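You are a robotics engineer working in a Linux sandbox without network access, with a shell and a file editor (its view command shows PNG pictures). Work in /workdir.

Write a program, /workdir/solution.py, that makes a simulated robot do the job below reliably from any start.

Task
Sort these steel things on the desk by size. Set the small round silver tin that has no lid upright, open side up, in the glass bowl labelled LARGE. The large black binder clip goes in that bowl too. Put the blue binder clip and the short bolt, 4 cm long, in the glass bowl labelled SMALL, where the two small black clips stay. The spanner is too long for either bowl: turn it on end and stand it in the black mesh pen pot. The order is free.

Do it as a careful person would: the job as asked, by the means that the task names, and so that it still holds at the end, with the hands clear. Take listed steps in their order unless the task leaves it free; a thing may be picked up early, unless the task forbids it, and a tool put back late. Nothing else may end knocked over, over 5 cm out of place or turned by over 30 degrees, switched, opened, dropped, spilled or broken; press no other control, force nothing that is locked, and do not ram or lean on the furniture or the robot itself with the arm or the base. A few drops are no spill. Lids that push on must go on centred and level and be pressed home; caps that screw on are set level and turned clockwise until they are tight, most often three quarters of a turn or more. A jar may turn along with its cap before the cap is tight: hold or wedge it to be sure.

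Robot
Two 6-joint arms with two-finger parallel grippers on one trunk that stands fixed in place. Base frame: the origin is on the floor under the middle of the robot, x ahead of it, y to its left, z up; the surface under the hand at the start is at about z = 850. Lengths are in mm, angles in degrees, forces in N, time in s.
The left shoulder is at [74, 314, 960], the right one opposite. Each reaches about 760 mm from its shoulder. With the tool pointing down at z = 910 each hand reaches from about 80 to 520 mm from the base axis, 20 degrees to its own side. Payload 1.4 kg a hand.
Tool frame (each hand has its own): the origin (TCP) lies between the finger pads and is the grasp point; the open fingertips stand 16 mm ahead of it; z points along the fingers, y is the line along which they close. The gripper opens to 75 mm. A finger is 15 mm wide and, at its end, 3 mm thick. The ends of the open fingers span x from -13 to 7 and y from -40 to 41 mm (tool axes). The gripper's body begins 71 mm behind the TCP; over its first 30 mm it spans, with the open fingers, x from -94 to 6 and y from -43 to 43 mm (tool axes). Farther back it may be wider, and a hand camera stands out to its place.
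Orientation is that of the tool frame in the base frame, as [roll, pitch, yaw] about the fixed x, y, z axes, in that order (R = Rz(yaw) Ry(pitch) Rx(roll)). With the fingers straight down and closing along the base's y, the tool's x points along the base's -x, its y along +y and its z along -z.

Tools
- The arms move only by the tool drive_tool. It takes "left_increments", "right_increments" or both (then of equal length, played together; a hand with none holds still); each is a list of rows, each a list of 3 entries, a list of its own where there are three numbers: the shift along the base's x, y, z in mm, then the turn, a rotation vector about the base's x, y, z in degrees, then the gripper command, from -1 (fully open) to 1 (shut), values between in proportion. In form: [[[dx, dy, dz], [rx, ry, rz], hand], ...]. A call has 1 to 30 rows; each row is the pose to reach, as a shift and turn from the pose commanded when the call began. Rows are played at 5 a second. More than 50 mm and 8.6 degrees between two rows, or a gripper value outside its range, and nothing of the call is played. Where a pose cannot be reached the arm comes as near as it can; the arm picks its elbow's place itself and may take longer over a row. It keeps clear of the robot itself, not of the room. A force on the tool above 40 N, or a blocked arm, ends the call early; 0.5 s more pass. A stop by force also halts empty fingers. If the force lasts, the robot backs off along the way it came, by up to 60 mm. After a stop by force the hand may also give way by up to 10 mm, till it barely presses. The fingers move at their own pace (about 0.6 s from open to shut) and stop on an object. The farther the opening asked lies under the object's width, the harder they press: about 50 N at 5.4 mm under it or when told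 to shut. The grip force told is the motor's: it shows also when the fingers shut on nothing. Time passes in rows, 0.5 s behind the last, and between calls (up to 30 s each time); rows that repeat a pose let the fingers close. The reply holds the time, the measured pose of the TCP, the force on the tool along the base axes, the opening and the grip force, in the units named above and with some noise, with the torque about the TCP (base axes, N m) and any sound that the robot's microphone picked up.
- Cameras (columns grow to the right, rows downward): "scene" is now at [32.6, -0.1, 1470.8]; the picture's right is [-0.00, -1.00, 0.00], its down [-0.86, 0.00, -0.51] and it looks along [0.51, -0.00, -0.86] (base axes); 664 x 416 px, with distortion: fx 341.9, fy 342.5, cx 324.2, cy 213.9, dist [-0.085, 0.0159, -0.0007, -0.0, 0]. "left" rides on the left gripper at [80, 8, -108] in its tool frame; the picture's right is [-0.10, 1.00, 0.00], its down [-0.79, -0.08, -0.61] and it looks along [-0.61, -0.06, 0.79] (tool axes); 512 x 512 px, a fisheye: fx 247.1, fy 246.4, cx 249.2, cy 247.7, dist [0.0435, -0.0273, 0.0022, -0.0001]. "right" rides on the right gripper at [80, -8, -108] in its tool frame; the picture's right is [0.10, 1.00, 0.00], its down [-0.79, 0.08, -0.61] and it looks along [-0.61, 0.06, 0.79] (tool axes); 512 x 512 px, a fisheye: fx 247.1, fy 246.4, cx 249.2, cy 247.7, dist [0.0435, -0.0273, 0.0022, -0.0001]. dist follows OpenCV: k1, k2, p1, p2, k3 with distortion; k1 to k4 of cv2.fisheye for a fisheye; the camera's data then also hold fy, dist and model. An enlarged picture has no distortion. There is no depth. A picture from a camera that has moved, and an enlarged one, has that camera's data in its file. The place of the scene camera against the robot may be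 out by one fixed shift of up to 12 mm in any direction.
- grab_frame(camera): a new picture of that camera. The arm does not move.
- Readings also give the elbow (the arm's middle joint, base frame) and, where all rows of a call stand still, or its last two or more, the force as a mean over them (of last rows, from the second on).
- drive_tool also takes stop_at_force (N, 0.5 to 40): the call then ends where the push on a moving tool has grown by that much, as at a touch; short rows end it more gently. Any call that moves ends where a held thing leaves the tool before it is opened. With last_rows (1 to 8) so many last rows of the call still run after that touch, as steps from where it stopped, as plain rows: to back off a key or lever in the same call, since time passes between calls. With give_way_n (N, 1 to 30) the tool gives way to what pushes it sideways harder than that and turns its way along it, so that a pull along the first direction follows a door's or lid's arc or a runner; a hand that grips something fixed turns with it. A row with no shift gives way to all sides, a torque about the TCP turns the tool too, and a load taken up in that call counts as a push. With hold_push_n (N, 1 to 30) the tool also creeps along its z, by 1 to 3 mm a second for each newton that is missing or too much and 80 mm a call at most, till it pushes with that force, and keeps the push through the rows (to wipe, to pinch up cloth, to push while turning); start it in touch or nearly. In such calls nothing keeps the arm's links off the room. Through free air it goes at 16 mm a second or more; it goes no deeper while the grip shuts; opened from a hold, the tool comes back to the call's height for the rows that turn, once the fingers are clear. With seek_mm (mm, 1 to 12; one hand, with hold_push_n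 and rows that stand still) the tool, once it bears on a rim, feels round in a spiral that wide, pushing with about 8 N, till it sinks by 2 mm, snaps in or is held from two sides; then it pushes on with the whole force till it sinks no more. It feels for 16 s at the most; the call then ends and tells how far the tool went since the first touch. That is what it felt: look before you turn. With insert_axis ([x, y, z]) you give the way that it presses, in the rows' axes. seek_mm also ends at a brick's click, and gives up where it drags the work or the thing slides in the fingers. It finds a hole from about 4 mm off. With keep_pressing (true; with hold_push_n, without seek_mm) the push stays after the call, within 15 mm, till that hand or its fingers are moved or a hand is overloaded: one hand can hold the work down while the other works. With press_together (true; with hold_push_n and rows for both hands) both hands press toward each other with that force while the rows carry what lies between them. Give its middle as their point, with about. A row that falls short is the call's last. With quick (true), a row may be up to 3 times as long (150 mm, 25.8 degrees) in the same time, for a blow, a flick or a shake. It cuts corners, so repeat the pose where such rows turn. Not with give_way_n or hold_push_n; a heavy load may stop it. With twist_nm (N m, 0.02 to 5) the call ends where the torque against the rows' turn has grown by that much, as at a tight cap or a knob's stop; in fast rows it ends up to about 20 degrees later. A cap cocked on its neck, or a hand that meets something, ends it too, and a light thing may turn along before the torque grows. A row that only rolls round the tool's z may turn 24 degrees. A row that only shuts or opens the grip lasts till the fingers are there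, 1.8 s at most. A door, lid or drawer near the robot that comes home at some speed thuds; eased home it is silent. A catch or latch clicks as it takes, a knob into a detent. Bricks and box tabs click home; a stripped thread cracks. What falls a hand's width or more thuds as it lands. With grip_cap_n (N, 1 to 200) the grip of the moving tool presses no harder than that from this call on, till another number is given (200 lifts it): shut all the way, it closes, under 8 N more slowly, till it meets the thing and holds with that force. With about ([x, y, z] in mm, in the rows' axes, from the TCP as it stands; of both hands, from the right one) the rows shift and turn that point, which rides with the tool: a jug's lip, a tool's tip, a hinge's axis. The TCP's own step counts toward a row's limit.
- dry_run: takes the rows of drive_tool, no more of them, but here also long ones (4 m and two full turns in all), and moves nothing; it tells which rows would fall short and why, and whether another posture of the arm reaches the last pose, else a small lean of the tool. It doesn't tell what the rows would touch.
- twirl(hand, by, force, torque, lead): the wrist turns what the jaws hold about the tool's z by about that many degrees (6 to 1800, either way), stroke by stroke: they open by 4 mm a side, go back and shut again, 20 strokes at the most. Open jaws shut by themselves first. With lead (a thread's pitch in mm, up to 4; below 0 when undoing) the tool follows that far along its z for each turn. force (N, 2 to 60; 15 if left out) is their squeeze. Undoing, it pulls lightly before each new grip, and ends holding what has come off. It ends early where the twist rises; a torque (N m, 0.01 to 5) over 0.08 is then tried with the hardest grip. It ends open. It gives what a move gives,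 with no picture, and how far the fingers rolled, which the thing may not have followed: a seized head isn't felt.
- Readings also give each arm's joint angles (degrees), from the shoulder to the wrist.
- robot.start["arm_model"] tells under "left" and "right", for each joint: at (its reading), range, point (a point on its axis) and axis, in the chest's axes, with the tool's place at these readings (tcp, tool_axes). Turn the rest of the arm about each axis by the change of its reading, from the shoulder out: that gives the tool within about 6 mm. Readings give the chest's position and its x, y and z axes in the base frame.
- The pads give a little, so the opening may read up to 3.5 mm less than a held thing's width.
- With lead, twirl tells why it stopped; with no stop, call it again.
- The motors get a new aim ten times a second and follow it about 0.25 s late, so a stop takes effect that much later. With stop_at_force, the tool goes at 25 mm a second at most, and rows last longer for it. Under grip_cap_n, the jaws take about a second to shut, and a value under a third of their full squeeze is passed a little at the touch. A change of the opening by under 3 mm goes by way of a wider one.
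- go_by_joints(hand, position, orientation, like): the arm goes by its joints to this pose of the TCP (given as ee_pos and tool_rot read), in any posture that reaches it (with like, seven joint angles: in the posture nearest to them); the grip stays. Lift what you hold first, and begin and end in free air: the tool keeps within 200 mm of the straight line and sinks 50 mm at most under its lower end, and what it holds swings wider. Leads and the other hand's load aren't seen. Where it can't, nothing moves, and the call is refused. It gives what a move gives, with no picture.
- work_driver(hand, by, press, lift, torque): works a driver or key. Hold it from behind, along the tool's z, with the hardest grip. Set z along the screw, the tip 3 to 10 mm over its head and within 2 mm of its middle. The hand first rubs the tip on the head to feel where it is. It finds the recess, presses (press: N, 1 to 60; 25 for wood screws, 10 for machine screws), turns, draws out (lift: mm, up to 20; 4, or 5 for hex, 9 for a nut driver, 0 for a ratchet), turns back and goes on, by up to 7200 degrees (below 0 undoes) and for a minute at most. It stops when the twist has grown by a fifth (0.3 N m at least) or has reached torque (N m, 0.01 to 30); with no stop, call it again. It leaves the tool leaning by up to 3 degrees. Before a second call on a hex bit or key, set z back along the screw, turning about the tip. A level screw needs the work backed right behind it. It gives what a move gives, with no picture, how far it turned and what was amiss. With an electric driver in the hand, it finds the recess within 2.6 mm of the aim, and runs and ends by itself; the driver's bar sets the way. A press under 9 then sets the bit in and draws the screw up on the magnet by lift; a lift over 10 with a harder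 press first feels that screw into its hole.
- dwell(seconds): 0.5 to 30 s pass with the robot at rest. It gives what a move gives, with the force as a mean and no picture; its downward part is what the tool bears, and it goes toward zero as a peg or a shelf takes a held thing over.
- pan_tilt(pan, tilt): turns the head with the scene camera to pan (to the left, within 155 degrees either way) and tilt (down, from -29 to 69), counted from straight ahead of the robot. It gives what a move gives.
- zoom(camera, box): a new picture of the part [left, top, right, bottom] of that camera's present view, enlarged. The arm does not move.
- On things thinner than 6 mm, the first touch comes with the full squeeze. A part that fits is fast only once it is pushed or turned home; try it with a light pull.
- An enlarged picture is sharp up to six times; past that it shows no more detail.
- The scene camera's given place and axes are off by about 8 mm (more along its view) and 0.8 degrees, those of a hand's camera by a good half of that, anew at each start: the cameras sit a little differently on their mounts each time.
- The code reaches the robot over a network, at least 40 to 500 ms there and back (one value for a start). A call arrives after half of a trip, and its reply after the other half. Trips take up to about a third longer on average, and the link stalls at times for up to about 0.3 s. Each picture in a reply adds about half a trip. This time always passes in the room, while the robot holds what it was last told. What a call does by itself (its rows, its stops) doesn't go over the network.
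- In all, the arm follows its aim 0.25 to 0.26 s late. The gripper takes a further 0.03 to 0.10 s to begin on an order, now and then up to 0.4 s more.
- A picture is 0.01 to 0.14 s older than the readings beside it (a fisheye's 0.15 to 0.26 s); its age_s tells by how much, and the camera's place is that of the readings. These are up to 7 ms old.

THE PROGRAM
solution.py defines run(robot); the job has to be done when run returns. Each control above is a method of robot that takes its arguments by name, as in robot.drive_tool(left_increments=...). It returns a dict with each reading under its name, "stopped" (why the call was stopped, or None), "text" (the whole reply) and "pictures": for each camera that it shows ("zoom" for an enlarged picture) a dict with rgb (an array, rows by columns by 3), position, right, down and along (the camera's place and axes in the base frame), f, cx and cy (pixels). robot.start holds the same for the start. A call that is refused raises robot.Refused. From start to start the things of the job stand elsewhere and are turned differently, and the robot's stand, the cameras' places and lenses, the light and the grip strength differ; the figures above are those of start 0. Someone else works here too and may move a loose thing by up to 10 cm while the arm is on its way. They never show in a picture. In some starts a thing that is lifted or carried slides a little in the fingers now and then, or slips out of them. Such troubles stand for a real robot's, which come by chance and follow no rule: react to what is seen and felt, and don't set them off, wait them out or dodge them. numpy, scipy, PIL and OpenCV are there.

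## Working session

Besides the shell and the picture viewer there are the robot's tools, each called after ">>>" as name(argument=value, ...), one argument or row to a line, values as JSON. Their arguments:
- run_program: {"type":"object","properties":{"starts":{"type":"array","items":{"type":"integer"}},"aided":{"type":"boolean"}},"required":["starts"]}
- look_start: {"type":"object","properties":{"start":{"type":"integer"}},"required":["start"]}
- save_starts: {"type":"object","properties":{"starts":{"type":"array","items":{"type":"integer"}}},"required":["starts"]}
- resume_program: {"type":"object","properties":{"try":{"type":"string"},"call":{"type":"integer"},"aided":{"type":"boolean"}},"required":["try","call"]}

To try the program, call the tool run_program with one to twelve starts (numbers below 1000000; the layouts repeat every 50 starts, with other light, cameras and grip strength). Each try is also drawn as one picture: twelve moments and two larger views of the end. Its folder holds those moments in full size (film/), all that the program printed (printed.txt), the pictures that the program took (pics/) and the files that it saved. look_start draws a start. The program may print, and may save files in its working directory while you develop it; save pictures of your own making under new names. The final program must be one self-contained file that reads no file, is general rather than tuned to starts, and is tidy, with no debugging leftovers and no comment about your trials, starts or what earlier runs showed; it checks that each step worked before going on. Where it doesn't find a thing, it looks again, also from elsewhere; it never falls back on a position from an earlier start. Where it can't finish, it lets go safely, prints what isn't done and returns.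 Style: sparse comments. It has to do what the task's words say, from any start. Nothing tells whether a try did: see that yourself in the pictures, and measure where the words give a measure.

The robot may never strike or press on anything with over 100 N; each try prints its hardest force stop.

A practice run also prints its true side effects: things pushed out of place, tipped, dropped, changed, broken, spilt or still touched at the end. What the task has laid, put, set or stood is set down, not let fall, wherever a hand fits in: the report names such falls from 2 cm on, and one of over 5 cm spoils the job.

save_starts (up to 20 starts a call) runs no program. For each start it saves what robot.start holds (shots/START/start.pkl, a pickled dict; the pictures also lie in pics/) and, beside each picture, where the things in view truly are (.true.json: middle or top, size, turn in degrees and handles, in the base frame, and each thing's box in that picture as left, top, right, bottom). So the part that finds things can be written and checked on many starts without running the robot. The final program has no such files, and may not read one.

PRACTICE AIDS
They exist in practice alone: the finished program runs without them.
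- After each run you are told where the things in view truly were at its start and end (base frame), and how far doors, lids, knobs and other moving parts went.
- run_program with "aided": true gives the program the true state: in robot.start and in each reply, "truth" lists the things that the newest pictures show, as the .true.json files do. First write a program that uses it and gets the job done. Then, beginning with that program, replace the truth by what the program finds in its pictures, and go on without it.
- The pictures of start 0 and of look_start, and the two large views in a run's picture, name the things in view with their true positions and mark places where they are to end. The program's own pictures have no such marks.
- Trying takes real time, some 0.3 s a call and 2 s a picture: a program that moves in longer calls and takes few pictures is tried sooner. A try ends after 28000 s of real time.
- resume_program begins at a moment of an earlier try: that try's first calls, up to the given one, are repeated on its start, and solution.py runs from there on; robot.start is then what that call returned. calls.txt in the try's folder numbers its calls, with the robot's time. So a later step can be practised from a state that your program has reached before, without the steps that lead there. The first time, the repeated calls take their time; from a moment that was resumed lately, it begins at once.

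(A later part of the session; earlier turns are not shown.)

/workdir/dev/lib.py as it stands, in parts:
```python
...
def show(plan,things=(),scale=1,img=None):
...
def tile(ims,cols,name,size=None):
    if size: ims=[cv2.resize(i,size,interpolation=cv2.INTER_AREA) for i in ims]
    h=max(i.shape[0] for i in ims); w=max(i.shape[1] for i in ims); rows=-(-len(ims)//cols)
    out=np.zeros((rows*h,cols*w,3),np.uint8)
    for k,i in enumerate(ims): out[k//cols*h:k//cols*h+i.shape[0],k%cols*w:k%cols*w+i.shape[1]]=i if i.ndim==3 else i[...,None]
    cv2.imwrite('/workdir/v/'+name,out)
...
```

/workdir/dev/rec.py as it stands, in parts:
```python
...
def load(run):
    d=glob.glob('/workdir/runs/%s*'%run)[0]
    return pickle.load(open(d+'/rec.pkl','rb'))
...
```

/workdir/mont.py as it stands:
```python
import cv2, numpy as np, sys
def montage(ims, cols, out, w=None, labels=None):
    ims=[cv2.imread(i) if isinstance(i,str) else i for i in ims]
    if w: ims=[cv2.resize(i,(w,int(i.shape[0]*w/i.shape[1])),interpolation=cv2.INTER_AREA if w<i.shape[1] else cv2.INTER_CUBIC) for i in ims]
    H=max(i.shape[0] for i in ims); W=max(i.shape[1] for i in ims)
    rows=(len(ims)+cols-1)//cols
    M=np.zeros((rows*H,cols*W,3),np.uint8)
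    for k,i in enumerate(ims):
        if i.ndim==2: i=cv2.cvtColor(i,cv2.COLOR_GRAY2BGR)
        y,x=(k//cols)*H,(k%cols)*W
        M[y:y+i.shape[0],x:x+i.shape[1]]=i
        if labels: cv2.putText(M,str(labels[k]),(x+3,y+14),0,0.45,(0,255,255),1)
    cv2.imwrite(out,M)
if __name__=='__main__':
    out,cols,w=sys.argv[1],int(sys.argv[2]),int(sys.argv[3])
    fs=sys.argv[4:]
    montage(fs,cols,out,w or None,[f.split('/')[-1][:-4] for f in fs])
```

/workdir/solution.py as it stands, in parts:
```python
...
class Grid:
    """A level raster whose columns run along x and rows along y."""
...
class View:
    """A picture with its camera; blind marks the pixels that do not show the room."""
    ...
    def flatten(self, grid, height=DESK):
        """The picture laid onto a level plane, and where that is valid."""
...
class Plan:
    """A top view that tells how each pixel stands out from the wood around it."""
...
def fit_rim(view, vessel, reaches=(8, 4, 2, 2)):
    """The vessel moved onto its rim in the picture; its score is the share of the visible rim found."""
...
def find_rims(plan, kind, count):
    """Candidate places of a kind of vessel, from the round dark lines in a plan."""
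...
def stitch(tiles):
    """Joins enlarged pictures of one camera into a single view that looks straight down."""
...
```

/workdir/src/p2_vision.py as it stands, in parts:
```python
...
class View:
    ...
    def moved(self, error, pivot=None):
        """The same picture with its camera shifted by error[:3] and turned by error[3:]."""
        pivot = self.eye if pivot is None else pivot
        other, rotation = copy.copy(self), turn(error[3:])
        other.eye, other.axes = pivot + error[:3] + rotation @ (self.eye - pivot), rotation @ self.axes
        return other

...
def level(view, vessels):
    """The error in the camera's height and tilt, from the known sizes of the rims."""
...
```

View /workdir/v/a.png

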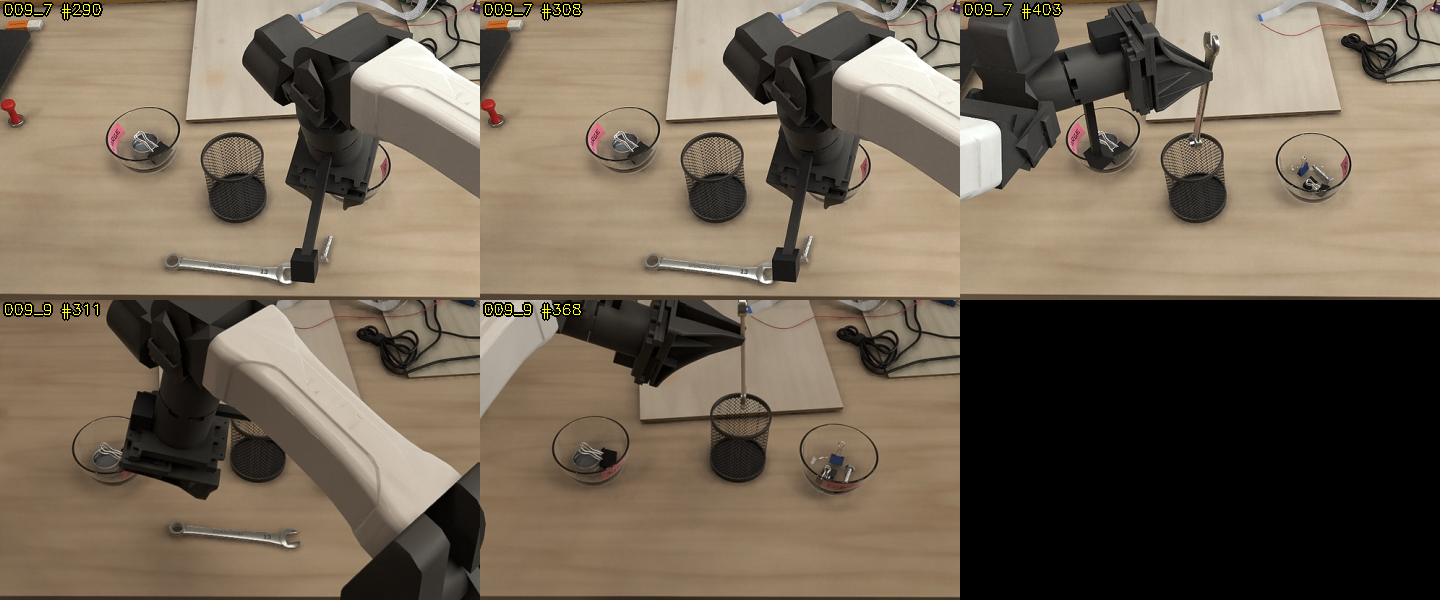

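>>> run_program(
  starts=[13,14,15,16,17,18,19,0],
  aided=true,
)

```text
start 13: the program ran to its end; ended at 627 s after 1084 calls; force stops 0; side effects: none; picture: runs/010_start13/film.png
truly, at the start (base frame, mm): silver disc tin middle [439.0, 463.0, 859.0], turned 169.0 degrees; LARGE bowl top [536.0, 186.0, 856.0], turned 172.0 degrees; large binder clip middle [539.0, 275.0, 857.0], turned -90.0 degrees; glass bowl middle [536.0, 186.0, 878.0], turned 172.0 degrees; blue binder clip middle [453.0, -194.0, 854.0], turned 45.0 degrees; glass bowl middle [543.0, -58.0, 878.0], turned 66.0 degrees; small bolt middle [408.0, -175.0, 856.0], turned 96.0 degrees; spanner middle [400.0, 92.0, 854.0], turned -82.0 degrees; pen pot middle [539.0, 70.0, 899.0], turned -174.0 degrees; blue binder clip jaw middle [453.0, -194.0, 856.0], turned to -0.0 degrees (shut 0.0, open 38.0); blue binder clip lever middle [441.0, -182.0, 855.0], turned to -0.0 degrees (shut 0.0, open 160.0); blue binder clip lever middle [441.0, -182.0, 852.0], turned to -0.0 degrees (shut 0.0, open 160.0); small binder clip jaw middle [546.0, -54.0, 862.0], turned to -0.0 degrees (shut 0.0, open 38.0); foam screen wiper middle [680.0, -420.0, 865.0]; usb stick middle [650.0, -500.0, 854.0], turned -65.0 degrees; pick-up magnet middle [640.0, 470.0, 872.0], turned -90.0 degrees
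truly, at the end (base frame, mm): silver disc tin middle [439.0, 463.0, 859.0], turned 169.0 degrees; LARGE bowl top [536.0, 186.0, 856.0], turned 172.0 degrees; large binder clip middle [539.0, 275.0, 857.0], turned -90.0 degrees; glass bowl middle [536.0, 186.0, 878.0], turned 172.0 degrees; blue binder clip middle [453.0, -194.0, 854.0], turned 45.0 degrees; glass bowl middle [543.0, -58.0, 878.0], turned 66.0 degrees; small bolt middle [408.0, -175.0, 856.0], turned 96.0 degrees; spanner middle [400.0, 92.0, 854.0], turned -82.0 degrees; pen pot middle [539.0, 70.0, 899.0], turned -174.0 degrees; large binder clip jaw middle [540.0, 275.0, 860.0], turned to -0.0 degrees (shut 0.0, open 38.0); pick-up magnet middle [640.0, 470.0, 872.0], turned -90.0 degrees; blue binder clip jaw middle [453.0, -194.0, 856.0], turned to -0.0 degrees (shut 0.0, open 38.0); usb stick middle [650.0, -500.0, 854.0], turned -65.0 degrees; large binder clip lever middle [567.0, 275.0, 857.0], turned to -0.0 degrees (shut 0.0, open 160.0); large binder clip lever middle [567.0, 275.0, 852.0], turned to -0.0 degrees (shut 0.0, open 160.0); kitchen scale tare button middle [664.0, 545.0, 869.0], slid to -0.0 (shut 0.0, open 2.0)
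truly, parts that move: blue binder clip jaw turns from 0 (shut) to 38 (open) degrees: -0 at the start, -0 to -0 on the way, -0 at the end; blue binder clip lever turns from 0 (shut) to 160 (open) degrees: -0 at the start, -0 to -0 on the way, -0 at the end; blue binder clip lever turns from 0 (shut) to 160 (open) degrees: -0 at the start, -0 to -0 on the way, -0 at the end; small binder clip jaw turns from 0 (shut) to 38 (open) degrees: -0 at the start, -0 to -0 on the way, -0 at the end; large binder clip jaw turns from 0 (shut) to 38 (open) degrees: -0 at the start, -0 to -0 on the way, -0 at the end; large binder clip lever turns from 0 (shut) to 160 (open) degrees: -0 at the start, -0 to -0 on the way, -0 at the end; large binder clip lever turns from 0 (shut) to 160 (open) degrees: -0 at the start, -0 to -0 on the way, -0 at the end; large binder clip lever turns from 0 (shut) to 160 (open) degrees: -0 at the start, -0 to -0 on the way, -0 at the end
Looking again: the bowls and the pot were not found.
Looking again: the bowls and the pot were not found.
Looking again: the bowls and the pot were not found.
Looking again: the bowls and the pot were not found.
Looking again: the bowls and the pot were not found.
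Looking again: the bowls and the pot were not found.
Looking again: the bowls and the pot were not found.
Looking again: the bowls and the pot were not found.
Looking again: the bowls and the pot were not found.
Looking again: the bowls and the pot were not found.
Looking again: the bowls and the pot were not found.
Looking again: the bowls and the pot were not found.
Looking again: the bowls and the pot were not found.
Looking again: the bowls and the pot were not found.
Looking again: the bowls and the pot were not found.
Looking again: the bowls and the pot were not found.
Looking again: the bowls and the pot were not found.
Looking again: the bowls and the pot were not found.
Looking again: the bowls and the pot were not found.
Looking again: the bowls and the pot were not found.
Looking again: the bowls and the pot were not found.
Looking again: the bowls and the pot were not found.
Looking again: the bowls and the pot were not found.
Looking again: the bowls and the pot were not found.
Looking again: the bowls and the pot were not found.
Looking again: the bowls and the pot were not found.
Looking again: the bowls and the pot were not found.
Looking again: the bowls and the pot were not found.
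Looking again: the bowls and the pot were not found.
Looking again: the bowls and the pot were not found.
Not done: the tin has not been seen in its place.
Not done: the large clip has not been seen in its place.
Not done: the blue clip has not been seen in its place.
Not done: the bolt has not been seen in its place.
Not done: the spanner has not been seen in its place.

start 14: the program ran to its end; ended at 598 s after 345 calls; force stops 0; side effects: none; picture: runs/010_start14/film.png
truly, at the start (base frame, mm): silver disc tin middle [462.0, 339.0, 859.0], turned -136.0 degrees; LARGE bowl top [515.0, 112.0, 856.0], turned 71.0 degrees; large binder clip middle [426.0, 266.0, 857.0], turned 39.0 degrees; glass bowl middle [515.0, 112.0, 878.0], turned 71.0 degrees; blue binder clip middle [488.0, -349.0, 854.0], turned -91.0 degrees; glass bowl middle [591.0, -309.0, 878.0], turned 56.0 degrees; small bolt middle [415.0, -193.0, 856.0], turned -51.0 degrees; spanner middle [413.0, -35.0, 854.0], turned -26.0 degrees; pen pot middle [566.0, -61.0, 899.0], turned 97.0 degrees; blue binder clip jaw middle [488.0, -349.0, 856.0], turned to -0.0 degrees (shut 0.0, open 38.0); small binder clip jaw middle [595.0, -305.0, 862.0], turned to -0.0 degrees (shut 0.0, open 38.0); large binder clip lever middle [408.0, 288.0, 857.0], turned to -0.0 degrees (shut 0.0, open 160.0); large binder clip lever middle [408.0, 287.0, 852.0], turned to -0.0 degrees (shut 0.0, open 160.0); large binder clip jaw middle [425.0, 266.0, 860.0], turned to -0.0 degrees (shut 0.0, open 38.0); kitchen scale tare button middle [664.0, 445.0, 869.0], slid to -0.0 (shut 0.0, open 2.0); pick-up magnet middle [640.0, 370.0, 872.0], turned -90.0 degrees
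truly, at the end (base frame, mm): silver disc tin middle [521.0, 123.0, 865.0], turned -39.0 degrees; LARGE bowl top [515.0, 112.0, 856.0], turned 71.0 degrees; large binder clip middle [515.0, 93.0, 867.0], turned 2.0 degrees; glass bowl middle [515.0, 112.0, 878.0], turned 71.0 degrees; glass bowl middle [591.0, -309.0, 878.0], turned 56.0 degrees; small bolt middle [604.0, -307.0, 860.0], turned -62.0 degrees; spanner middle [581.0, -33.0, 940.0], turned -113.0 degrees; pen pot middle [566.0, -61.0, 899.0], turned 97.0 degrees; blue binder clip jaw middle [597.0, -330.0, 863.0], turned to -0.0 degrees (shut 0.0, open 38.0); usb stick middle [650.0, -600.0, 854.0], turned -65.0 degrees; pick-up magnet middle [640.0, 370.0, 872.0], turned -90.0 degrees; kitchen scale tare button middle [664.0, 445.0, 869.0], slid to -0.0 (shut 0.0, open 2.0); foam screen wiper middle [680.0, -520.0, 865.0]
truly, parts that move: blue binder clip jaw turns from 0 (shut) to 38 (open) degrees: -0 at the start, -0 to -0 on the way, -0 at the end; small binder clip jaw turns from 0 (shut) to 38 (open) degrees: -0 at the start, -0 to -0 on the way, -0 at the end; large binder clip lever turns from 0 (shut) to 160 (open) degrees: -0 at the start, -0 to -0 on the way, -0 at the end; large binder clip lever turns from 0 (shut) to 160 (open) degrees: -0 at the start, -0 to -0 on the way, -0 at the end; large binder clip jaw turns from 0 (shut) to 38 (open) degrees: -0 at the start, -0 to -0 on the way, -0 at the end; kitchen scale tare button slides from 0 (shut) to 2 (open) mm: -0 at the start, -0 to -0 on the way, -0 at the end; blue binder clip lever turns from 0 (shut) to 160 (open) degrees: -0 at the start, -0 to -0 on the way, -0 at the end; blue binder clip lever turns from 0 (shut) to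 160 (open) degrees: -0 at the start, -0 to -0 on the way, -0 at the end

start 15: the program ran to its end; ended at 518 s after 378 calls; force stops 0; side effects: none; picture: runs/010_start15/film.png
truly, at the start (base frame, mm): silver disc tin middle [448.0, 326.0, 859.0], turned -93.0 degrees; LARGE bowl top [567.0, 166.0, 856.0], turned 167.0 degrees; large binder clip middle [497.0, 259.0, 857.0], turned -101.0 degrees; glass bowl middle [567.0, 166.0, 878.0], turned 167.0 degrees; glass bowl middle [615.0, -236.0, 878.0], turned -170.0 degrees; small bolt middle [508.0, -271.0, 856.0], turned -12.0 degrees; spanner middle [482.0, -26.0, 854.0], turned 105.0 degrees; pen pot middle [619.0, -72.0, 899.0], turned -170.0 degrees; large binder clip jaw middle [498.0, 259.0, 860.0], turned to -0.0 degrees (shut 0.0, open 38.0); large binder clip lever middle [525.0, 254.0, 857.0], turned to -0.0 degrees (shut 0.0, open 160.0); large binder clip lever middle [524.0, 254.0, 852.0], turned to -0.0 degrees (shut 0.0, open 160.0); pick-up magnet middle [690.0, 420.0, 872.0], turned -90.0 degrees; kitchen scale tare button middle [714.0, 495.0, 869.0], slid to -0.0 (shut 0.0, open 2.0); foam screen wiper middle [730.0, -470.0, 865.0]; usb stick middle [700.0, -550.0, 854.0], turned -65.0 degrees
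truly, at the end (base frame, mm): silver disc tin middle [579.0, 165.0, 865.0], turned -112.0 degrees; LARGE bowl top [567.0, 166.0, 856.0], turned 167.0 degrees; large binder clip middle [549.0, 162.0, 867.0], turned -81.0 degrees; glass bowl middle [567.0, 166.0, 878.0], turned 167.0 degrees; blue binder clip middle [630.0, -227.0, 862.0], turned -70.0 degrees; glass bowl middle [618.0, -233.0, 878.0], turned -171.0 degrees; small bolt middle [612.0, -216.0, 861.0], turned 25.0 degrees; spanner middle [641.0, -50.0, 939.0], turned -139.0 degrees; pen pot middle [619.0, -72.0, 899.0], turned -170.0 degrees
truly, parts that move: large binder clip jaw turns from 0 (shut) to 38 (open) degrees: -0 at the start, -0 to -0 on the way, -0 at the end; large binder clip lever turns from 0 (shut) to 160 (open) degrees: -0 at the start, -0 to -0 on the way, -0 at the end; large binder clip lever turns from 0 (shut) to 160 (open) degrees: -0 at the start, -0 to -0 on the way, -0 at the end; kitchen scale tare button slides from 0 (shut) to 2 (open) mm: -0 at the start, -0 to -0 on the way, -0 at the end; blue binder clip lever turns from 0 (shut) to 160 (open) degrees: -0 at the start, -0 to -0 on the way, -0 at the end; blue binder clip lever turns from 0 (shut) to 160 (open) degrees: -0 at the start, -0 to -0 on the way, -0 at the end; blue binder clip jaw turns from 0 (shut) to 38 (open) degrees: -0 at the start, -0 to -0 on the way, -0 at the end; small binder clip jaw turns from 0 (shut) to 38 (open) degrees: -0 at the start, -0 to -0 on the way, -0 at the end

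start 16: the program ran to its end; ended at 699 s after 365 calls; force stops 0; side effects: none; picture: runs/010_start16/film.png
truly, at the start (base frame, mm): silver disc tin middle [608.0, 290.0, 859.0], turned -171.0 degrees; LARGE bowl top [520.0, 106.0, 856.0], turned -107.0 degrees; large binder clip middle [367.0, 80.0, 857.0], turned -162.0 degrees; glass bowl middle [520.0, 106.0, 878.0], turned -107.0 degrees; glass bowl middle [528.0, -260.0, 878.0], turned -47.0 degrees; small bolt middle [367.0, -99.0, 856.0], turned -31.0 degrees; spanner middle [463.0, -68.0, 854.0], turned -110.0 degrees; pen pot middle [580.0, -86.0, 899.0], turned -99.0 degrees; small binder clip jaw middle [552.0, -257.0, 867.0], turned to -0.0 degrees (shut 0.0, open 38.0); large binder clip jaw middle [367.0, 79.0, 860.0], turned to -0.0 degrees (shut 0.0, open 38.0); large binder clip lever middle [376.0, 52.0, 857.0], turned to -0.0 degrees (shut 0.0, open 160.0); large binder clip lever middle [376.0, 53.0, 852.0], turned to -0.0 degrees (shut 0.0, open 160.0); pick-up magnet middle [640.0, 370.0, 872.0], turned -90.0 degrees; foam screen wiper middle [680.0, -520.0, 865.0]; usb stick middle [650.0, -600.0, 854.0], turned -65.0 degrees; kitchen scale middle [750.0, 500.0, 859.0], turned -90.0 degrees
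truly, at the end (base frame, mm): silver disc tin middle [522.0, 95.0, 865.0], turned 134.0 degrees; LARGE bowl top [521.0, 107.0, 856.0], turned -109.0 degrees; large binder clip middle [528.0, 124.0, 867.0], turned 162.0 degrees; glass bowl middle [521.0, 107.0, 878.0], turned -109.0 degrees; glass bowl middle [527.0, -260.0, 878.0], turned -48.0 degrees; spanner middle [557.0, -69.0, 939.0], turned 176.0 degrees; pen pot middle [580.0, -86.0, 899.0], turned -99.0 degrees; small binder clip jaw middle [551.0, -257.0, 867.0], turned to -0.0 degrees (shut 0.0, open 38.0); small binder clip middle [551.0, -257.0, 865.0], turned 118.0 degrees; pick-up magnet middle [640.0, 370.0, 872.0], turned -90.0 degrees; kitchen scale tare button middle [664.0, 445.0, 869.0], slid to -0.0 (shut 0.0, open 2.0); usb stick middle [650.0, -600.0, 854.0], turned -65.0 degrees; foam screen wiper middle [680.0, -520.0, 865.0]; cell tester middle [669.0, 675.0, 862.0], turned -90.0 degrees; cell tester test button middle [690.0, 644.0, 876.0], slid to -0.0 (shut 0.0, open 5.0)
truly, parts that move: small binder clip jaw turns from 0 (shut) to 38 (open) degrees: -0 at the start, -0 to -0 on the way, -0 at the end; large binder clip jaw turns from 0 (shut) to 38 (open) degrees: -0 at the start, -0 to -0 on the way, -0 at the end; large binder clip lever turns from 0 (shut) to 160 (open) degrees: -0 at the start, -0 to -0 on the way, -0 at the end; large binder clip lever turns from 0 (shut) to 160 (open) degrees: -0 at the start, -0 to -0 on the way, -0 at the end; cell tester spring contact slides from 0 (shut) to 1 (open) mm: -0 at the start, -0 to -0 on the way, -0 at the end; kitchen scale tare button slides from 0 (shut) to 2 (open) mm: -0 at the start, -0 to -0 on the way, -0 at the end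; blue binder clip jaw turns from 0 (shut) to 38 (open) degrees: -0 at the start, -0 to -0 on the way, -0 at the end; blue binder clip lever turns from 0 (shut) to 160 (open) degrees: -0 at the start, -0 to -0 on the way, -0 at the end

start 17: the program ran to its end; ended at 535 s after 369 calls; force stops 0; side effects: none; picture: runs/010_start17/film.png
truly, at the start (base frame, mm): silver disc tin middle [438.0, 386.0, 859.0], turned -82.0 degrees; LARGE bowl top [573.0, 293.0, 856.0], turned 39.0 degrees; large binder clip middle [414.0, 274.0, 857.0], turned 178.0 degrees; glass bowl middle [573.0, 293.0, 878.0], turned 39.0 degrees; blue binder clip middle [449.0, -302.0, 854.0], turned -177.0 degrees; glass bowl middle [606.0, -268.0, 878.0], turned 116.0 degrees; small bolt middle [591.0, -166.0, 856.0], turned -165.0 degrees; spanner middle [501.0, -43.0, 854.0], turned 92.0 degrees; pen pot middle [606.0, -21.0, 899.0], turned 63.0 degrees; blue binder clip jaw middle [449.0, -302.0, 856.0], turned to -0.0 degrees (shut 0.0, open 38.0); blue binder clip lever middle [450.0, -319.0, 855.0], turned to -0.0 degrees (shut 0.0, open 160.0); blue binder clip lever middle [450.0, -319.0, 852.0], turned to -0.0 degrees (shut 0.0, open 160.0); large binder clip jaw middle [414.0, 273.0, 860.0], turned to -0.0 degrees (shut 0.0, open 38.0); large binder clip lever middle [413.0, 246.0, 857.0], turned to -0.0 degrees (shut 0.0, open 160.0); large binder clip lever middle [413.0, 246.0, 852.0], turned to -0.0 degrees (shut 0.0, open 160.0); foam screen wiper middle [730.0, -470.0, 865.0]
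truly, at the end (base frame, mm): silver disc tin middle [584.0, 288.0, 865.0], turned -24.0 degrees; LARGE bowl top [573.0, 293.0, 856.0], turned 39.0 degrees; large binder clip middle [566.0, 313.0, 867.0], turned -159.0 degrees; glass bowl middle [573.0, 293.0, 878.0], turned 39.0 degrees; glass bowl middle [606.0, -268.0, 878.0], turned 116.0 degrees; small bolt middle [602.0, -288.0, 861.0], turned 166.0 degrees; spanner middle [619.0, 8.0, 939.0], turned -112.0 degrees; pen pot middle [606.0, -21.0, 899.0], turned 63.0 degrees; large binder clip jaw middle [565.0, 314.0, 871.0], turned to -0.0 degrees (shut 0.0, open 38.0); large binder clip lever middle [573.0, 294.0, 888.0], turned to -0.0 degrees (shut 0.0, open 160.0); large binder clip lever middle [574.0, 291.0, 884.0], turned to 0.0 degrees (shut 0.0, open 160.0); pick-up magnet middle [690.0, 420.0, 872.0], turned -90.0 degrees; usb stick middle [700.0, -550.0, 854.0], turned -65.0 degrees; kitchen scale tare button middle [714.0, 495.0, 869.0], slid to -0.0 (shut 0.0, open 2.0)
truly, parts that move: blue binder clip jaw turns from 0 (shut) to 38 (open) degrees: -0 at the start, -0 to -0 on the way, -0 at the end; blue binder clip lever turns from 0 (shut) to 160 (open) degrees: -0 at the start, -0 to -0 on the way, -0 at the end; blue binder clip lever turns from 0 (shut) to 160 (open) degrees: -0 at the start, -0 to -0 on the way, -0 at the end; large binder clip jaw turns from 0 (shut) to 38 (open) degrees: -0 at the start, -0 to -0 on the way, -0 at the end; large binder clip lever turns from 0 (shut) to 160 (open) degrees: -0 at the start, -0 to -0 on the way, -0 at the end; large binder clip lever turns from 0 (shut) to 160 (open) degrees: -0 at the start, -0 to -0 on the way, -0 at the end; small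 binder clip lever turns from 0 (shut) to 160 (open) degrees: -0 at the start, -0 to -0 on the way, -0 at the end; kitchen scale tare button slides from 0 (shut) to 2 (open) mm: -0 at the start, -0 to -0 on the way, -0 at the end

start 18: the program ran to its end; ended at 571 s after 402 calls; force stops 0; side effects: none; picture: runs/010_start18/film.png
truly, at the start (base frame, mm): silver disc tin middle [587.0, 377.0, 859.0], turned 124.0 degrees; LARGE bowl top [619.0, 156.0, 856.0], turned -17.0 degrees; large binder clip middle [547.0, 251.0, 857.0], turned 151.0 degrees; glass bowl middle [619.0, 156.0, 878.0], turned -17.0 degrees; glass bowl middle [584.0, -174.0, 878.0], turned 110.0 degrees; small bolt middle [556.0, -275.0, 856.0], turned -34.0 degrees; spanner middle [487.0, 43.0, 854.0], turned 71.0 degrees; pen pot middle [623.0, -3.0, 899.0], turned -1.0 degrees; blue binder clip lever middle [483.0, -348.0, 855.0], turned to -0.0 degrees (shut 0.0, open 160.0); blue binder clip jaw middle [499.0, -351.0, 856.0], turned to -0.0 degrees (shut 0.0, open 38.0); small binder clip jaw middle [583.0, -169.0, 862.0], turned to -0.0 degrees (shut 0.0, open 38.0); large binder clip jaw middle [547.0, 250.0, 860.0], turned to -0.0 degrees (shut 0.0, open 38.0); large binder clip lever middle [533.0, 226.0, 857.0], turned to -0.0 degrees (shut 0.0, open 160.0); large binder clip lever middle [534.0, 227.0, 852.0], turned to -0.0 degrees (shut 0.0, open 160.0); foam screen wiper middle [780.0, -470.0, 865.0]; usb stick middle [750.0, -550.0, 854.0], turned -65.0 degrees
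truly, at the end (base frame, mm): silver disc tin middle [621.0, 144.0, 865.0], turned 141.0 degrees; LARGE bowl top [620.0, 156.0, 856.0], turned -17.0 degrees; large binder clip middle [636.0, 171.0, 868.0], turned 140.0 degrees; glass bowl middle [620.0, 156.0, 878.0], turned -17.0 degrees; blue binder clip middle [612.0, -164.0, 869.0], turned 108.0 degrees; glass bowl middle [584.0, -174.0, 878.0], turned 110.0 degrees; small bolt middle [593.0, -193.0, 862.0], turned 17.0 degrees; spanner middle [632.0, -19.0, 927.0], turned -73.0 degrees; pen pot middle [623.0, -2.0, 899.0], turned -1.0 degrees
truly, parts that move: blue binder clip lever turns from 0 (shut) to 160 (open) degrees: -0 at the start, -0 to 10.7 on the way, 10.7 at the end; blue binder clip jaw turns from 0 (shut) to 38 (open) degrees: -0 at the start, -0 to -0 on the way, -0 at the end; small binder clip jaw turns from 0 (shut) to 38 (open) degrees: -0 at the start, -0 to -0 on the way, -0 at the end; large binder clip jaw turns from 0 (shut) to 38 (open) degrees: -0 at the start, -0 to -0 on the way, -0 at the end; large binder clip lever turns from 0 (shut) to 160 (open) degrees: -0 at the start, -0 to -0 on the way, -0 at the end; large binder clip lever turns from 0 (shut) to 160 (open) degrees: -0 at the start, -0 to -0 on the way, -0 at the end; blue binder clip lever turns from 0 (shut) to 160 (open) degrees: -0 at the start, -0 to -0 on the way, -0 at the end; blue binder clip lever turns from 0 (shut) to 160 (open) degrees: -0 at the start, -0 to -0 on the way, -0 at the end
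Looking again: the fingers met something over the blue clip.

start 19: the program ran to its end; ended at 583 s after 355 calls; force stops 0; side effects: none; picture: runs/010_start19/film.png
truly, at the start (base frame, mm): silver disc tin middle [329.0, 209.0, 859.0], turned -77.0 degrees; LARGE bowl top [543.0, 225.0, 856.0], turned 59.0 degrees; large binder clip middle [403.0, 237.0, 857.0], turned -75.0 degrees; glass bowl middle [543.0, 225.0, 878.0], turned 59.0 degrees; glass bowl middle [514.0, -254.0, 878.0], turned 96.0 degrees; small bolt middle [439.0, -131.0, 856.0], turned 148.0 degrees; spanner middle [340.0, -72.0, 854.0], turned 115.0 degrees; pen pot middle [494.0, -33.0, 899.0], turned 147.0 degrees; large binder clip jaw middle [404.0, 237.0, 860.0], turned to -0.0 degrees (shut 0.0, open 38.0); large binder clip lever middle [430.0, 244.0, 857.0], turned to -0.0 degrees (shut 0.0, open 160.0); large binder clip lever middle [430.0, 244.0, 852.0], turned to -0.0 degrees (shut 0.0, open 160.0); small binder clip jaw middle [514.0, -249.0, 862.0], turned to -0.0 degrees (shut 0.0, open 38.0); pick-up magnet middle [590.0, 370.0, 872.0], turned -90.0 degrees; foam screen wiper middle [630.0, -520.0, 865.0]; usb stick middle [600.0, -600.0, 854.0], turned -65.0 degrees; kitchen scale middle [700.0, 500.0, 859.0], turned -90.0 degrees
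truly, at the end (base frame, mm): silver disc tin middle [542.0, 213.0, 865.0], turned -126.0 degrees; LARGE bowl top [543.0, 225.0, 856.0], turned 59.0 degrees; large binder clip middle [546.0, 244.0, 867.0], turned -172.0 degrees; glass bowl middle [543.0, 225.0, 878.0], turned 59.0 degrees; glass bowl middle [517.0, -256.0, 878.0], turned 95.0 degrees; small bolt middle [537.0, -252.0, 861.0], turned 100.0 degrees; spanner middle [509.0, -4.0, 940.0], turned -108.0 degrees; pen pot middle [494.0, -33.0, 899.0], turned 147.0 degrees; usb stick middle [600.0, -600.0, 854.0], turned -65.0 degrees; kitchen scale tare button middle [614.0, 445.0, 869.0], slid to -0.0 (shut 0.0, open 2.0); pick-up magnet middle [590.0, 370.0, 872.0], turned -90.0 degrees; foam screen wiper middle [630.0, -520.0, 865.0]; blue binder clip jaw middle [518.0, -268.0, 864.0], turned to -0.0 degrees (shut 0.0, open 38.0); small binder clip jaw middle [517.0, -251.0, 862.0], turned to -0.0 degrees (shut 0.0, open 38.0); large binder clip jaw middle [546.0, 246.0, 871.0], turned to -0.0 degrees (shut 0.0, open 38.0); cell tester test button middle [640.0, 644.0, 876.0], slid to -0.0 (shut 0.0, open 5.0)
truly, parts that move: large binder clip jaw turns from 0 (shut) to 38 (open) degrees: -0 at the start, -0 to -0 on the way, -0 at the end; large binder clip lever turns from 0 (shut) to 160 (open) degrees: -0 at the start, -0 to -0 on the way, -0 at the end; large binder clip lever turns from 0 (shut) to 160 (open) degrees: -0 at the start, -0 to -0 on the way, -0 at the end; small binder clip jaw turns from 0 (shut) to 38 (open) degrees: -0 at the start, -0 to -0 on the way, -0 at the end; cell tester spring contact slides from 0 (shut) to 1 (open) mm: -0 at the start, -0 to -0 on the way, -0 at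 the end; blue binder clip jaw turns from 0 (shut) to 38 (open) degrees: -0 at the start, -0 to -0 on the way, -0 at the end; kitchen scale tare button slides from 0 (shut) to 2 (open) mm: -0 at the start, -0 to -0 on the way, -0 at the end; blue binder clip lever turns from 0 (shut) to 160 (open) degrees: -0 at the start, -0 to -0 on the way, -0 at the end

start 0: the program ran to its end; ended at 564 s after 355 calls; force stops 0; side effects: none; picture: runs/010_start0/film.png
truly, at the start (base frame, mm): silver disc tin middle [476.0, 340.0, 859.0], turned -1.0 degrees; LARGE bowl top [548.0, 189.0, 856.0], turned -7.0 degrees; large binder clip middle [389.0, 251.0, 857.0], turned 139.0 degrees; glass bowl middle [548.0, 189.0, 878.0], turned -7.0 degrees; blue binder clip middle [440.0, -184.0, 854.0], turned 117.0 degrees; glass bowl middle [541.0, -74.0, 878.0], turned -109.0 degrees; small bolt middle [370.0, -88.0, 856.0], turned -162.0 degrees; spanner middle [371.0, 133.0, 854.0], turned 92.0 degrees; pen pot middle [503.0, 60.0, 899.0], turned 6.0 degrees; blue binder clip lever middle [425.0, -191.0, 855.0], turned to -0.0 degrees (shut 0.0, open 160.0); blue binder clip lever middle [425.0, -191.0, 852.0], turned to -0.0 degrees (shut 0.0, open 160.0); blue binder clip jaw middle [440.0, -184.0, 856.0], turned to -0.0 degrees (shut 0.0, open 38.0); small binder clip jaw middle [555.0, -94.0, 867.0], turned to -0.0 degrees (shut 0.0, open 38.0); usb stick middle [650.0, -500.0, 854.0], turned -65.0 degrees; large binder clip jaw middle [389.0, 250.0, 860.0], turned to -0.0 degrees (shut 0.0, open 38.0); large binder clip lever middle [371.0, 229.0, 857.0], turned to -0.0 degrees (shut 0.0, open 160.0)
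truly, at the end (base frame, mm): silver disc tin middle [558.0, 183.0, 865.0], turned 50.0 degrees; LARGE bowl top [548.0, 189.0, 856.0], turned -7.0 degrees; large binder clip middle [534.0, 201.0, 867.0], turned -136.0 degrees; glass bowl middle [548.0, 189.0, 878.0], turned -7.0 degrees; blue binder clip middle [554.0, -56.0, 861.0], turned 141.0 degrees; glass bowl middle [540.0, -73.0, 878.0], turned -110.0 degrees; small bolt middle [523.0, -62.0, 861.0], turned -122.0 degrees; spanner middle [514.0, 45.0, 927.0], turned -67.0 degrees; pen pot middle [503.0, 60.0, 899.0], turned 6.0 degrees; pick-up magnet middle [640.0, 470.0, 872.0], turned -90.0 degrees; usb stick middle [650.0, -500.0, 854.0], turned -65.0 degrees; kitchen scale tare button middle [664.0, 545.0, 869.0], slid to -0.0 (shut 0.0, open 2.0); large binder clip jaw middle [532.0, 203.0, 871.0], turned to -0.0 degrees (shut 0.0, open 38.0); foam screen wiper middle [680.0, -420.0, 865.0]; large binder clip lever middle [547.0, 187.0, 888.0], turned to -0.0 degrees (shut 0.0, open 160.0); large binder clip lever middle [550.0, 185.0, 884.0], turned to 0.0 degrees (shut 0.0, open 160.0)
truly, parts that move: blue binder clip lever turns from 0 (shut) to 160 (open) degrees: -0 at the start, -0 to -0 on the way, -0 at the end; blue binder clip lever turns from 0 (shut) to 160 (open) degrees: -0 at the start, -0 to -0 on the way, 0 at the end; blue binder clip jaw turns from 0 (shut) to 38 (open) degrees: -0 at the start, -0 to -0 on the way, -0 at the end; small binder clip jaw turns from 0 (shut) to 38 (open) degrees: -0 at the start, -0 to -0 on the way, -0 at the end; large binder clip jaw turns from 0 (shut) to 38 (open) degrees: -0 at the start, -0 to -0 on the way, -0 at the end; large binder clip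 lever turns from 0 (shut) to 160 (open) degrees: -0 at the start, -0 to -0 on the way, -0 at the end; large binder clip lever turns from 0 (shut) to 160 (open) degrees: -0 at the start, -0 to -0 on the way, -0 at the end; large binder clip lever turns from 0 (shut) to 160 (open) degrees: -0 at the start, -0 to -0 on the way, -0 at the end
```

```bash
cd /workdir; ls -la solution.py; ls runs/010_start13 runs/010_start13/pics | head -30; cat dev/rec.py; cat > dev/t11.py <<'EOF'
from lib import *
from rec import load
st,rec,kept=load(sys.argv[1])
def pic(p): return {**p,'rgb':cv2.imdecode(p['rgb'],1)}
zs=[View(pic(r['pictures']['zoom'])) for n,k,r in rec if n=='zoom'][:24]
g=Grid((260, -620), (820, 620), 1.0); ims=[]
for a in range(0,len(zs),6):
    view=stitch(zs[a:a+6]); plan=Plan(g,*view.flatten(g),view.eye); th=[]
    for kind,count in(('bowl',2),('pot',1)):
        c=find_rims(plan,kind,count+2); fits=[fit_rim(view,r) for r in c]; th+=fits
        print(a,kind,[(r.at[:2].round().tolist(),f.at[:2].round().tolist(),round(float(f.score),2),round(float(f.seen),2)) for r,f in zip(c,fits)])
    ims.append(show(plan,th))
tile(ims[:2],1,'a.png')
EOF
python3 dev/t11.py 010_start13
```

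```text
-rw-r--r-- 1 agent agent 90365 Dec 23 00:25 solution.py
runs/010_start13:
calls.txt
dev.txt
film
film.png
pics
printed.txt
rec.pkl
solution.py

runs/010_start13/pics:
000_left.json
000_left.png
000_right.json
000_right.png
000_scene.json
000_scene.png
008_scene.json
008_scene.png
009_zoom.json
009_zoom.png
010_zoom.json
010_zoom.png
011_zoom.json
011_zoom.png
012_zoom.json
012_zoom.png
013_zoom.json
013_zoom.png
014_zoom.json
import sys,pickle,glob,numpy as np,cv2
np.set_printoptions(linewidth=220,suppress=True,precision=1)
def load(run):
    d=glob.glob('/workdir/runs/%s*'%run)[0]
    return pickle.load(open(d+'/rec.pkl','rb'))
if __name__=='__main__':
    st,rec,kept=load(sys.argv[1])
    for k in range(int(sys.argv[2]),int(sys.argv[3])+1):
        name,kw,r=rec[k-1]
        print('#',k,name,{a:b for a,b in kw.items() if 'incr' not in a})
        for a,b in kw.items():
            if 'incr' in a:
                side=a.split('_')[0]
                for row in (b if len(sys.argv)>4 else b[-1:]): print('     ',len(b),np.array(row[0]),np.array(row[1]),round(row[2],2))
                if isinstance(r,dict): print('   ->',r[side+'_ee_pos'],r[side+'_tool_rot'],'F',r[side+'_contact_force'],'w',r[side+'_width'],'q',r[side+'_joint angles'],r['stopped'])
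0 bowl [([508.0, 185.0], [508.0, 185.0], 0.32, 1.0), ([517.0, -52.0], [517.0, -52.0], 0.77, 1.0), ([541.0, 69.0], [541.0, 68.0], 0.11, 1.0), ([699.0, -195.0], [697.0, -195.0], 0.14, 1.0)]
0 pot [([510.0, 72.0], [509.0, 73.0], 0.78, 1.0), ([702.0, -184.0], [702.0, -183.0], 0.25, 0.63), ([460.0, -46.0], [461.0, -45.0], 0.3, 1.0)]
6 bowl [([518.0, -53.0], [518.0, -53.0], 0.84, 1.0), ([508.0, 185.0], [509.0, 185.0], 0.38, 1.0), ([540.0, 69.0], [539.0, 67.0], 0.14, 1.0), ([701.0, -196.0], [698.0, -197.0], 0.17, 1.0)]
6 pot [([510.0, 72.0], [510.0, 72.0], 0.8, 1.0), ([705.0, -186.0], [707.0, -184.0], 0.28, 0.59), ([462.0, -47.0], [463.0, -47.0], 0.31, 1.0)]
12 bowl [([519.0, -54.0], [518.0, -54.0], 0.88, 1.0), ([509.0, 184.0], [508.0, 184.0], 0.48, 1.0), ([722.0, -152.0], [719.0, -149.0], 0.18, 0.88), ([700.0, -195.0], [700.0, -196.0], 0.17, 0.89)]
12 pot [([511.0, 72.0], [510.0, 71.0], 0.74, 1.0), ([459.0, -45.0], [461.0, -44.0], 0.3, 1.0), ([446.0, 63.0], [448.0, 64.0], 0.3, 1.0)]
18 bowl [([516.0, -50.0], [516.0, -50.0], 0.61, 1.0), ([507.0, 187.0], [507.0, 187.0], 0.26, 1.0), ([536.0, 84.0], [532.0, 85.0], 0.22, 1.0), ([700.0, -191.0], [701.0, -190.0], 0.19, 1.0)]
18 pot [([509.0, 74.0], [508.0, 74.0], 0.71, 1.0), ([701.0, -188.0], [703.0, -186.0], 0.25, 0.59), ([458.0, -46.0], [459.0, -45.0], 0.29, 1.0)]
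```

View /workdir/v/a.png

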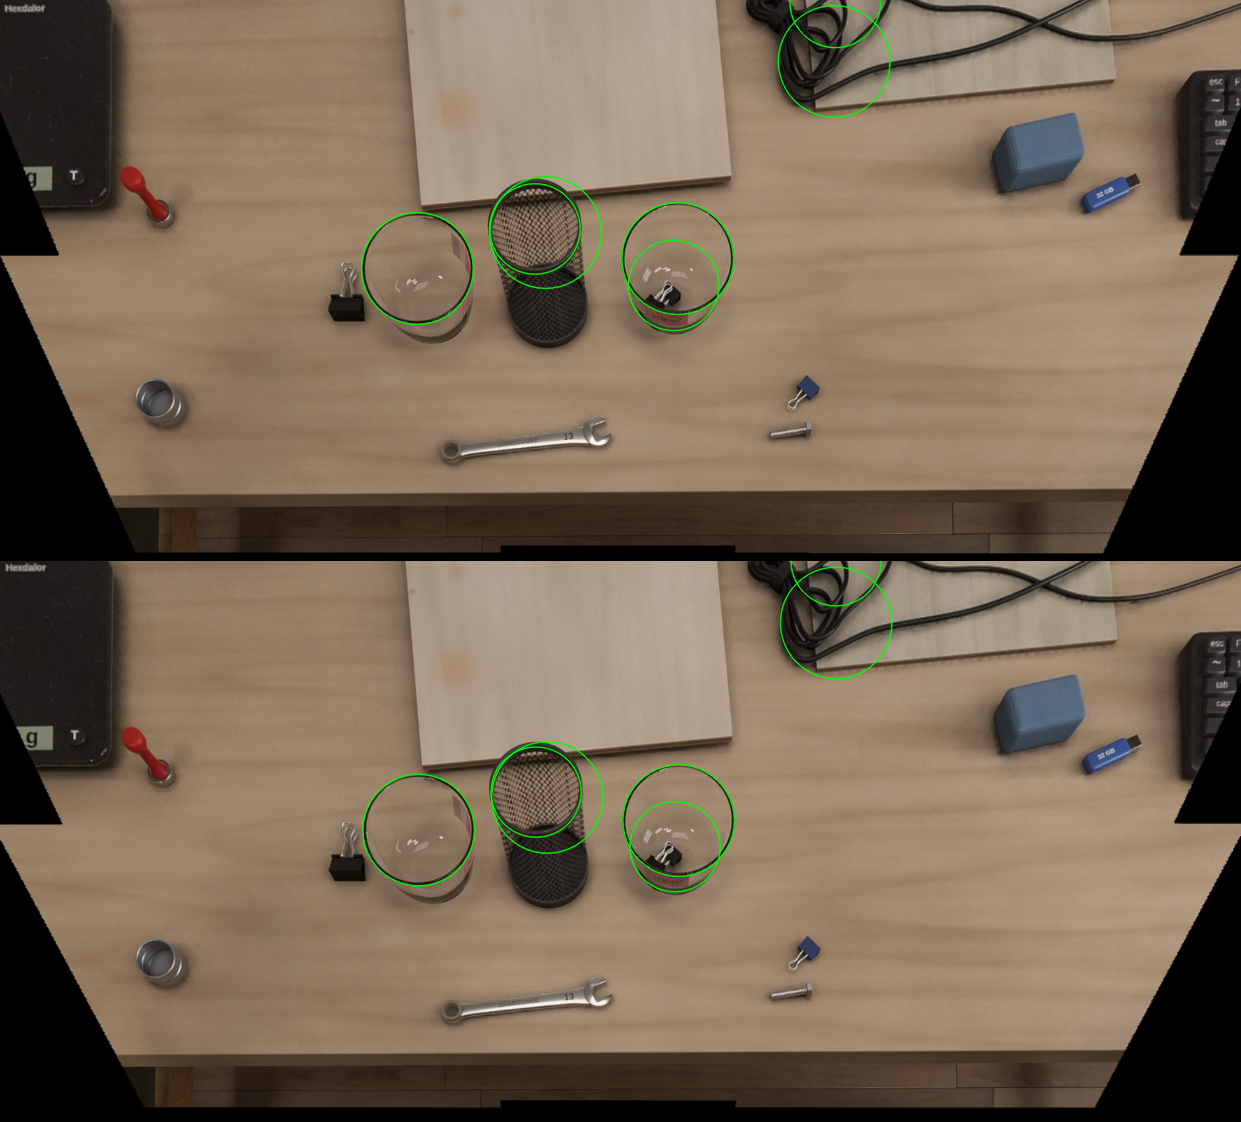

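```bash
cd /workdir; cat > dev/t11.py <<'EOF'
from lib import *
from rec import load
def pic(p): return {**p,'rgb':cv2.imdecode(p['rgb'],1)}
g=Grid((260, -620), (820, 620), 1.0)
for run in sys.argv[1:]:
    st,rec,kept=load(run)
    zs=[View(pic(r['pictures']['zoom'])) for n,k,r in rec[:60] if n=='zoom'][:6]; del rec,kept
    view=stitch(zs); plan=Plan(g,*view.flatten(g),view.eye); out=run[9:]; vs=[]
    for kind,count in(('bowl',2),('pot',1)):
        c=find_rims(plan,kind,count+2); fits=sorted([fit_rim(view,r,(8,5,5)) for r in c],key=lambda f:-f.score); vs+=fits[:count]
        out+=' '+kind+' '+' '.join('%.2f'%f.score for f in fits)
    e=level(view,vs); view=view.moved(e); plan=Plan(g,*view.flatten(g),view.eye); out+=' | e'+str(e[2:5])
    for kind,count in(('bowl',2),('pot',1)):
        c=find_rims(plan,kind,count+2); fits=sorted([fit_rim(view,r) for r in c],key=lambda f:-f.score)
        out+=' '+kind+' '+' '.join('%.2f'%f.score for f in fits)
    print(out)
EOF
python3 dev/t11.py 010_start{13,14,15,16,17,18,19,0} 009_start{5,7,8,9,10,11,12} 008_start{1,2,3,4,6}
```

```text
13 bowl 0.99 0.97 0.22 0.19 pot 0.81 0.31 0.22 | e[11.2  0.7 -0.2] bowl 0.99 0.99 0.23 0.21 pot 0.80 0.29 0.24
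14 bowl 1.00 0.98 0.31 0.13 pot 0.72 0.30 0.29 | e[-3.7  0.4 -0. ] bowl 1.00 0.98 0.26 0.14 pot 0.73 0.30 0.28
15 bowl 1.00 0.96 0.29 0.23 pot 0.62 0.40 0.27 | e[14.5 -0.3  0.8] bowl 1.00 0.98 0.21 0.14 pot 0.59 0.39 0.14
16 bowl 1.00 0.99 0.19 0.16 pot 0.74 0.33 0.30 | e[6.7 0.7 0.2] bowl 1.00 0.99 0.19 0.17 pot 0.70 0.33 0.27
17 bowl 1.00 0.99 0.22 0.00 pot 0.68 0.42 0.33 | e[ 5.2 -0.1  0.4] bowl 0.99 0.99 0.22 0.22 pot 0.71 0.42 0.29
18 bowl 1.00 0.97 0.21 0.18 pot 0.72 0.32 0.28 | e[10.9 -0.1  0.6] bowl 1.00 0.97 0.23 0.11 pot 0.71 0.32 0.13
19 bowl 1.00 0.99 0.18 0.18 pot 0.74 0.36 0.33 | e[2.7 0.4 0.4] bowl 1.00 0.99 0.24 0.19 pot 0.73 0.31 0.27
0 bowl 0.99 0.97 0.29 0.17 pot 0.87 0.36 0.36 | e[-5.5 -0.5  0.5] bowl 0.99 0.98 0.17 0.00 pot 0.84 0.29 0.27
5 bowl 0.98 0.97 0.23 0.23 pot 0.79 0.32 0.32 | e[6.3 0.4 1. ] bowl 1.00 0.98 0.12 0.00 pot 0.79 0.33 0.29
7 bowl 1.00 0.97 0.23 0.18 pot 0.77 0.36 0.34 | e[22.  -0.5  0.5] bowl 1.00 0.98 0.22 0.19 pot 0.73 0.29 0.23
8 bowl 1.00 0.97 0.21 0.18 pot 0.71 0.30 0.29 | e[4.6 0.1 0.8] bowl 1.00 0.97 0.21 0.19 pot 0.71 0.19 0.00
9 bowl 0.99 0.98 0.29 0.00 pot 0.74 0.35 0.27 | e[6.  0.4 1.4] bowl 1.00 0.99 0.10 0.00 pot 0.79 0.36 0.33
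10 bowl 1.00 0.97 0.22 0.17 pot 0.74 0.34 0.20 | e[0.7 0.1 0.9] bowl 0.99 0.96 0.19 0.19 pot 0.77 0.34 0.00
11 bowl 1.00 1.00 0.18 0.11 pot 0.69 0.30 0.24 | e[6.3 0.5 0.3] bowl 1.00 0.99 0.26 0.21 pot 0.69 0.45 0.10
12 bowl 1.00 0.97 0.21 0.19 pot 0.88 0.30 0.28 | e[ 0.6 -0.8  0.6] bowl 0.99 0.99 0.20 0.00 pot 0.89 0.00 0.00
1 bowl 1.00 0.98 0.16 0.13 pot 0.72 0.30 0.30 | e[8.5 0.5 0.2] bowl 1.00 0.97 0.13 0.10 pot 0.74 0.31 0.22
2 bowl 0.97 0.92 0.21 0.18 pot 0.72 0.36 0.34 | e[14.   0.6  1.4] bowl 1.00 0.99 0.21 0.20 pot 0.77 0.00 0.00
3 bowl 0.98 0.98 0.17 0.13 pot 0.68 0.33 0.26 | e[26.4 -0.3  1.3] bowl 0.99 0.98 0.19 0.14 pot 0.72 0.38 0.19
4 bowl 1.00 0.96 0.27 0.17 pot 0.78 0.37 0.31 | e[11.   0.3  0.3] bowl 1.00 0.97 0.21 0.16 pot 0.76 0.18 0.00
6 bowl 1.00 0.98 0.18 0.00 pot 0.81 0.45 0.33 | e[7.7 0.  0.5] bowl 1.00 0.98 0.21 0.20 pot 0.78 0.32 0.20
```

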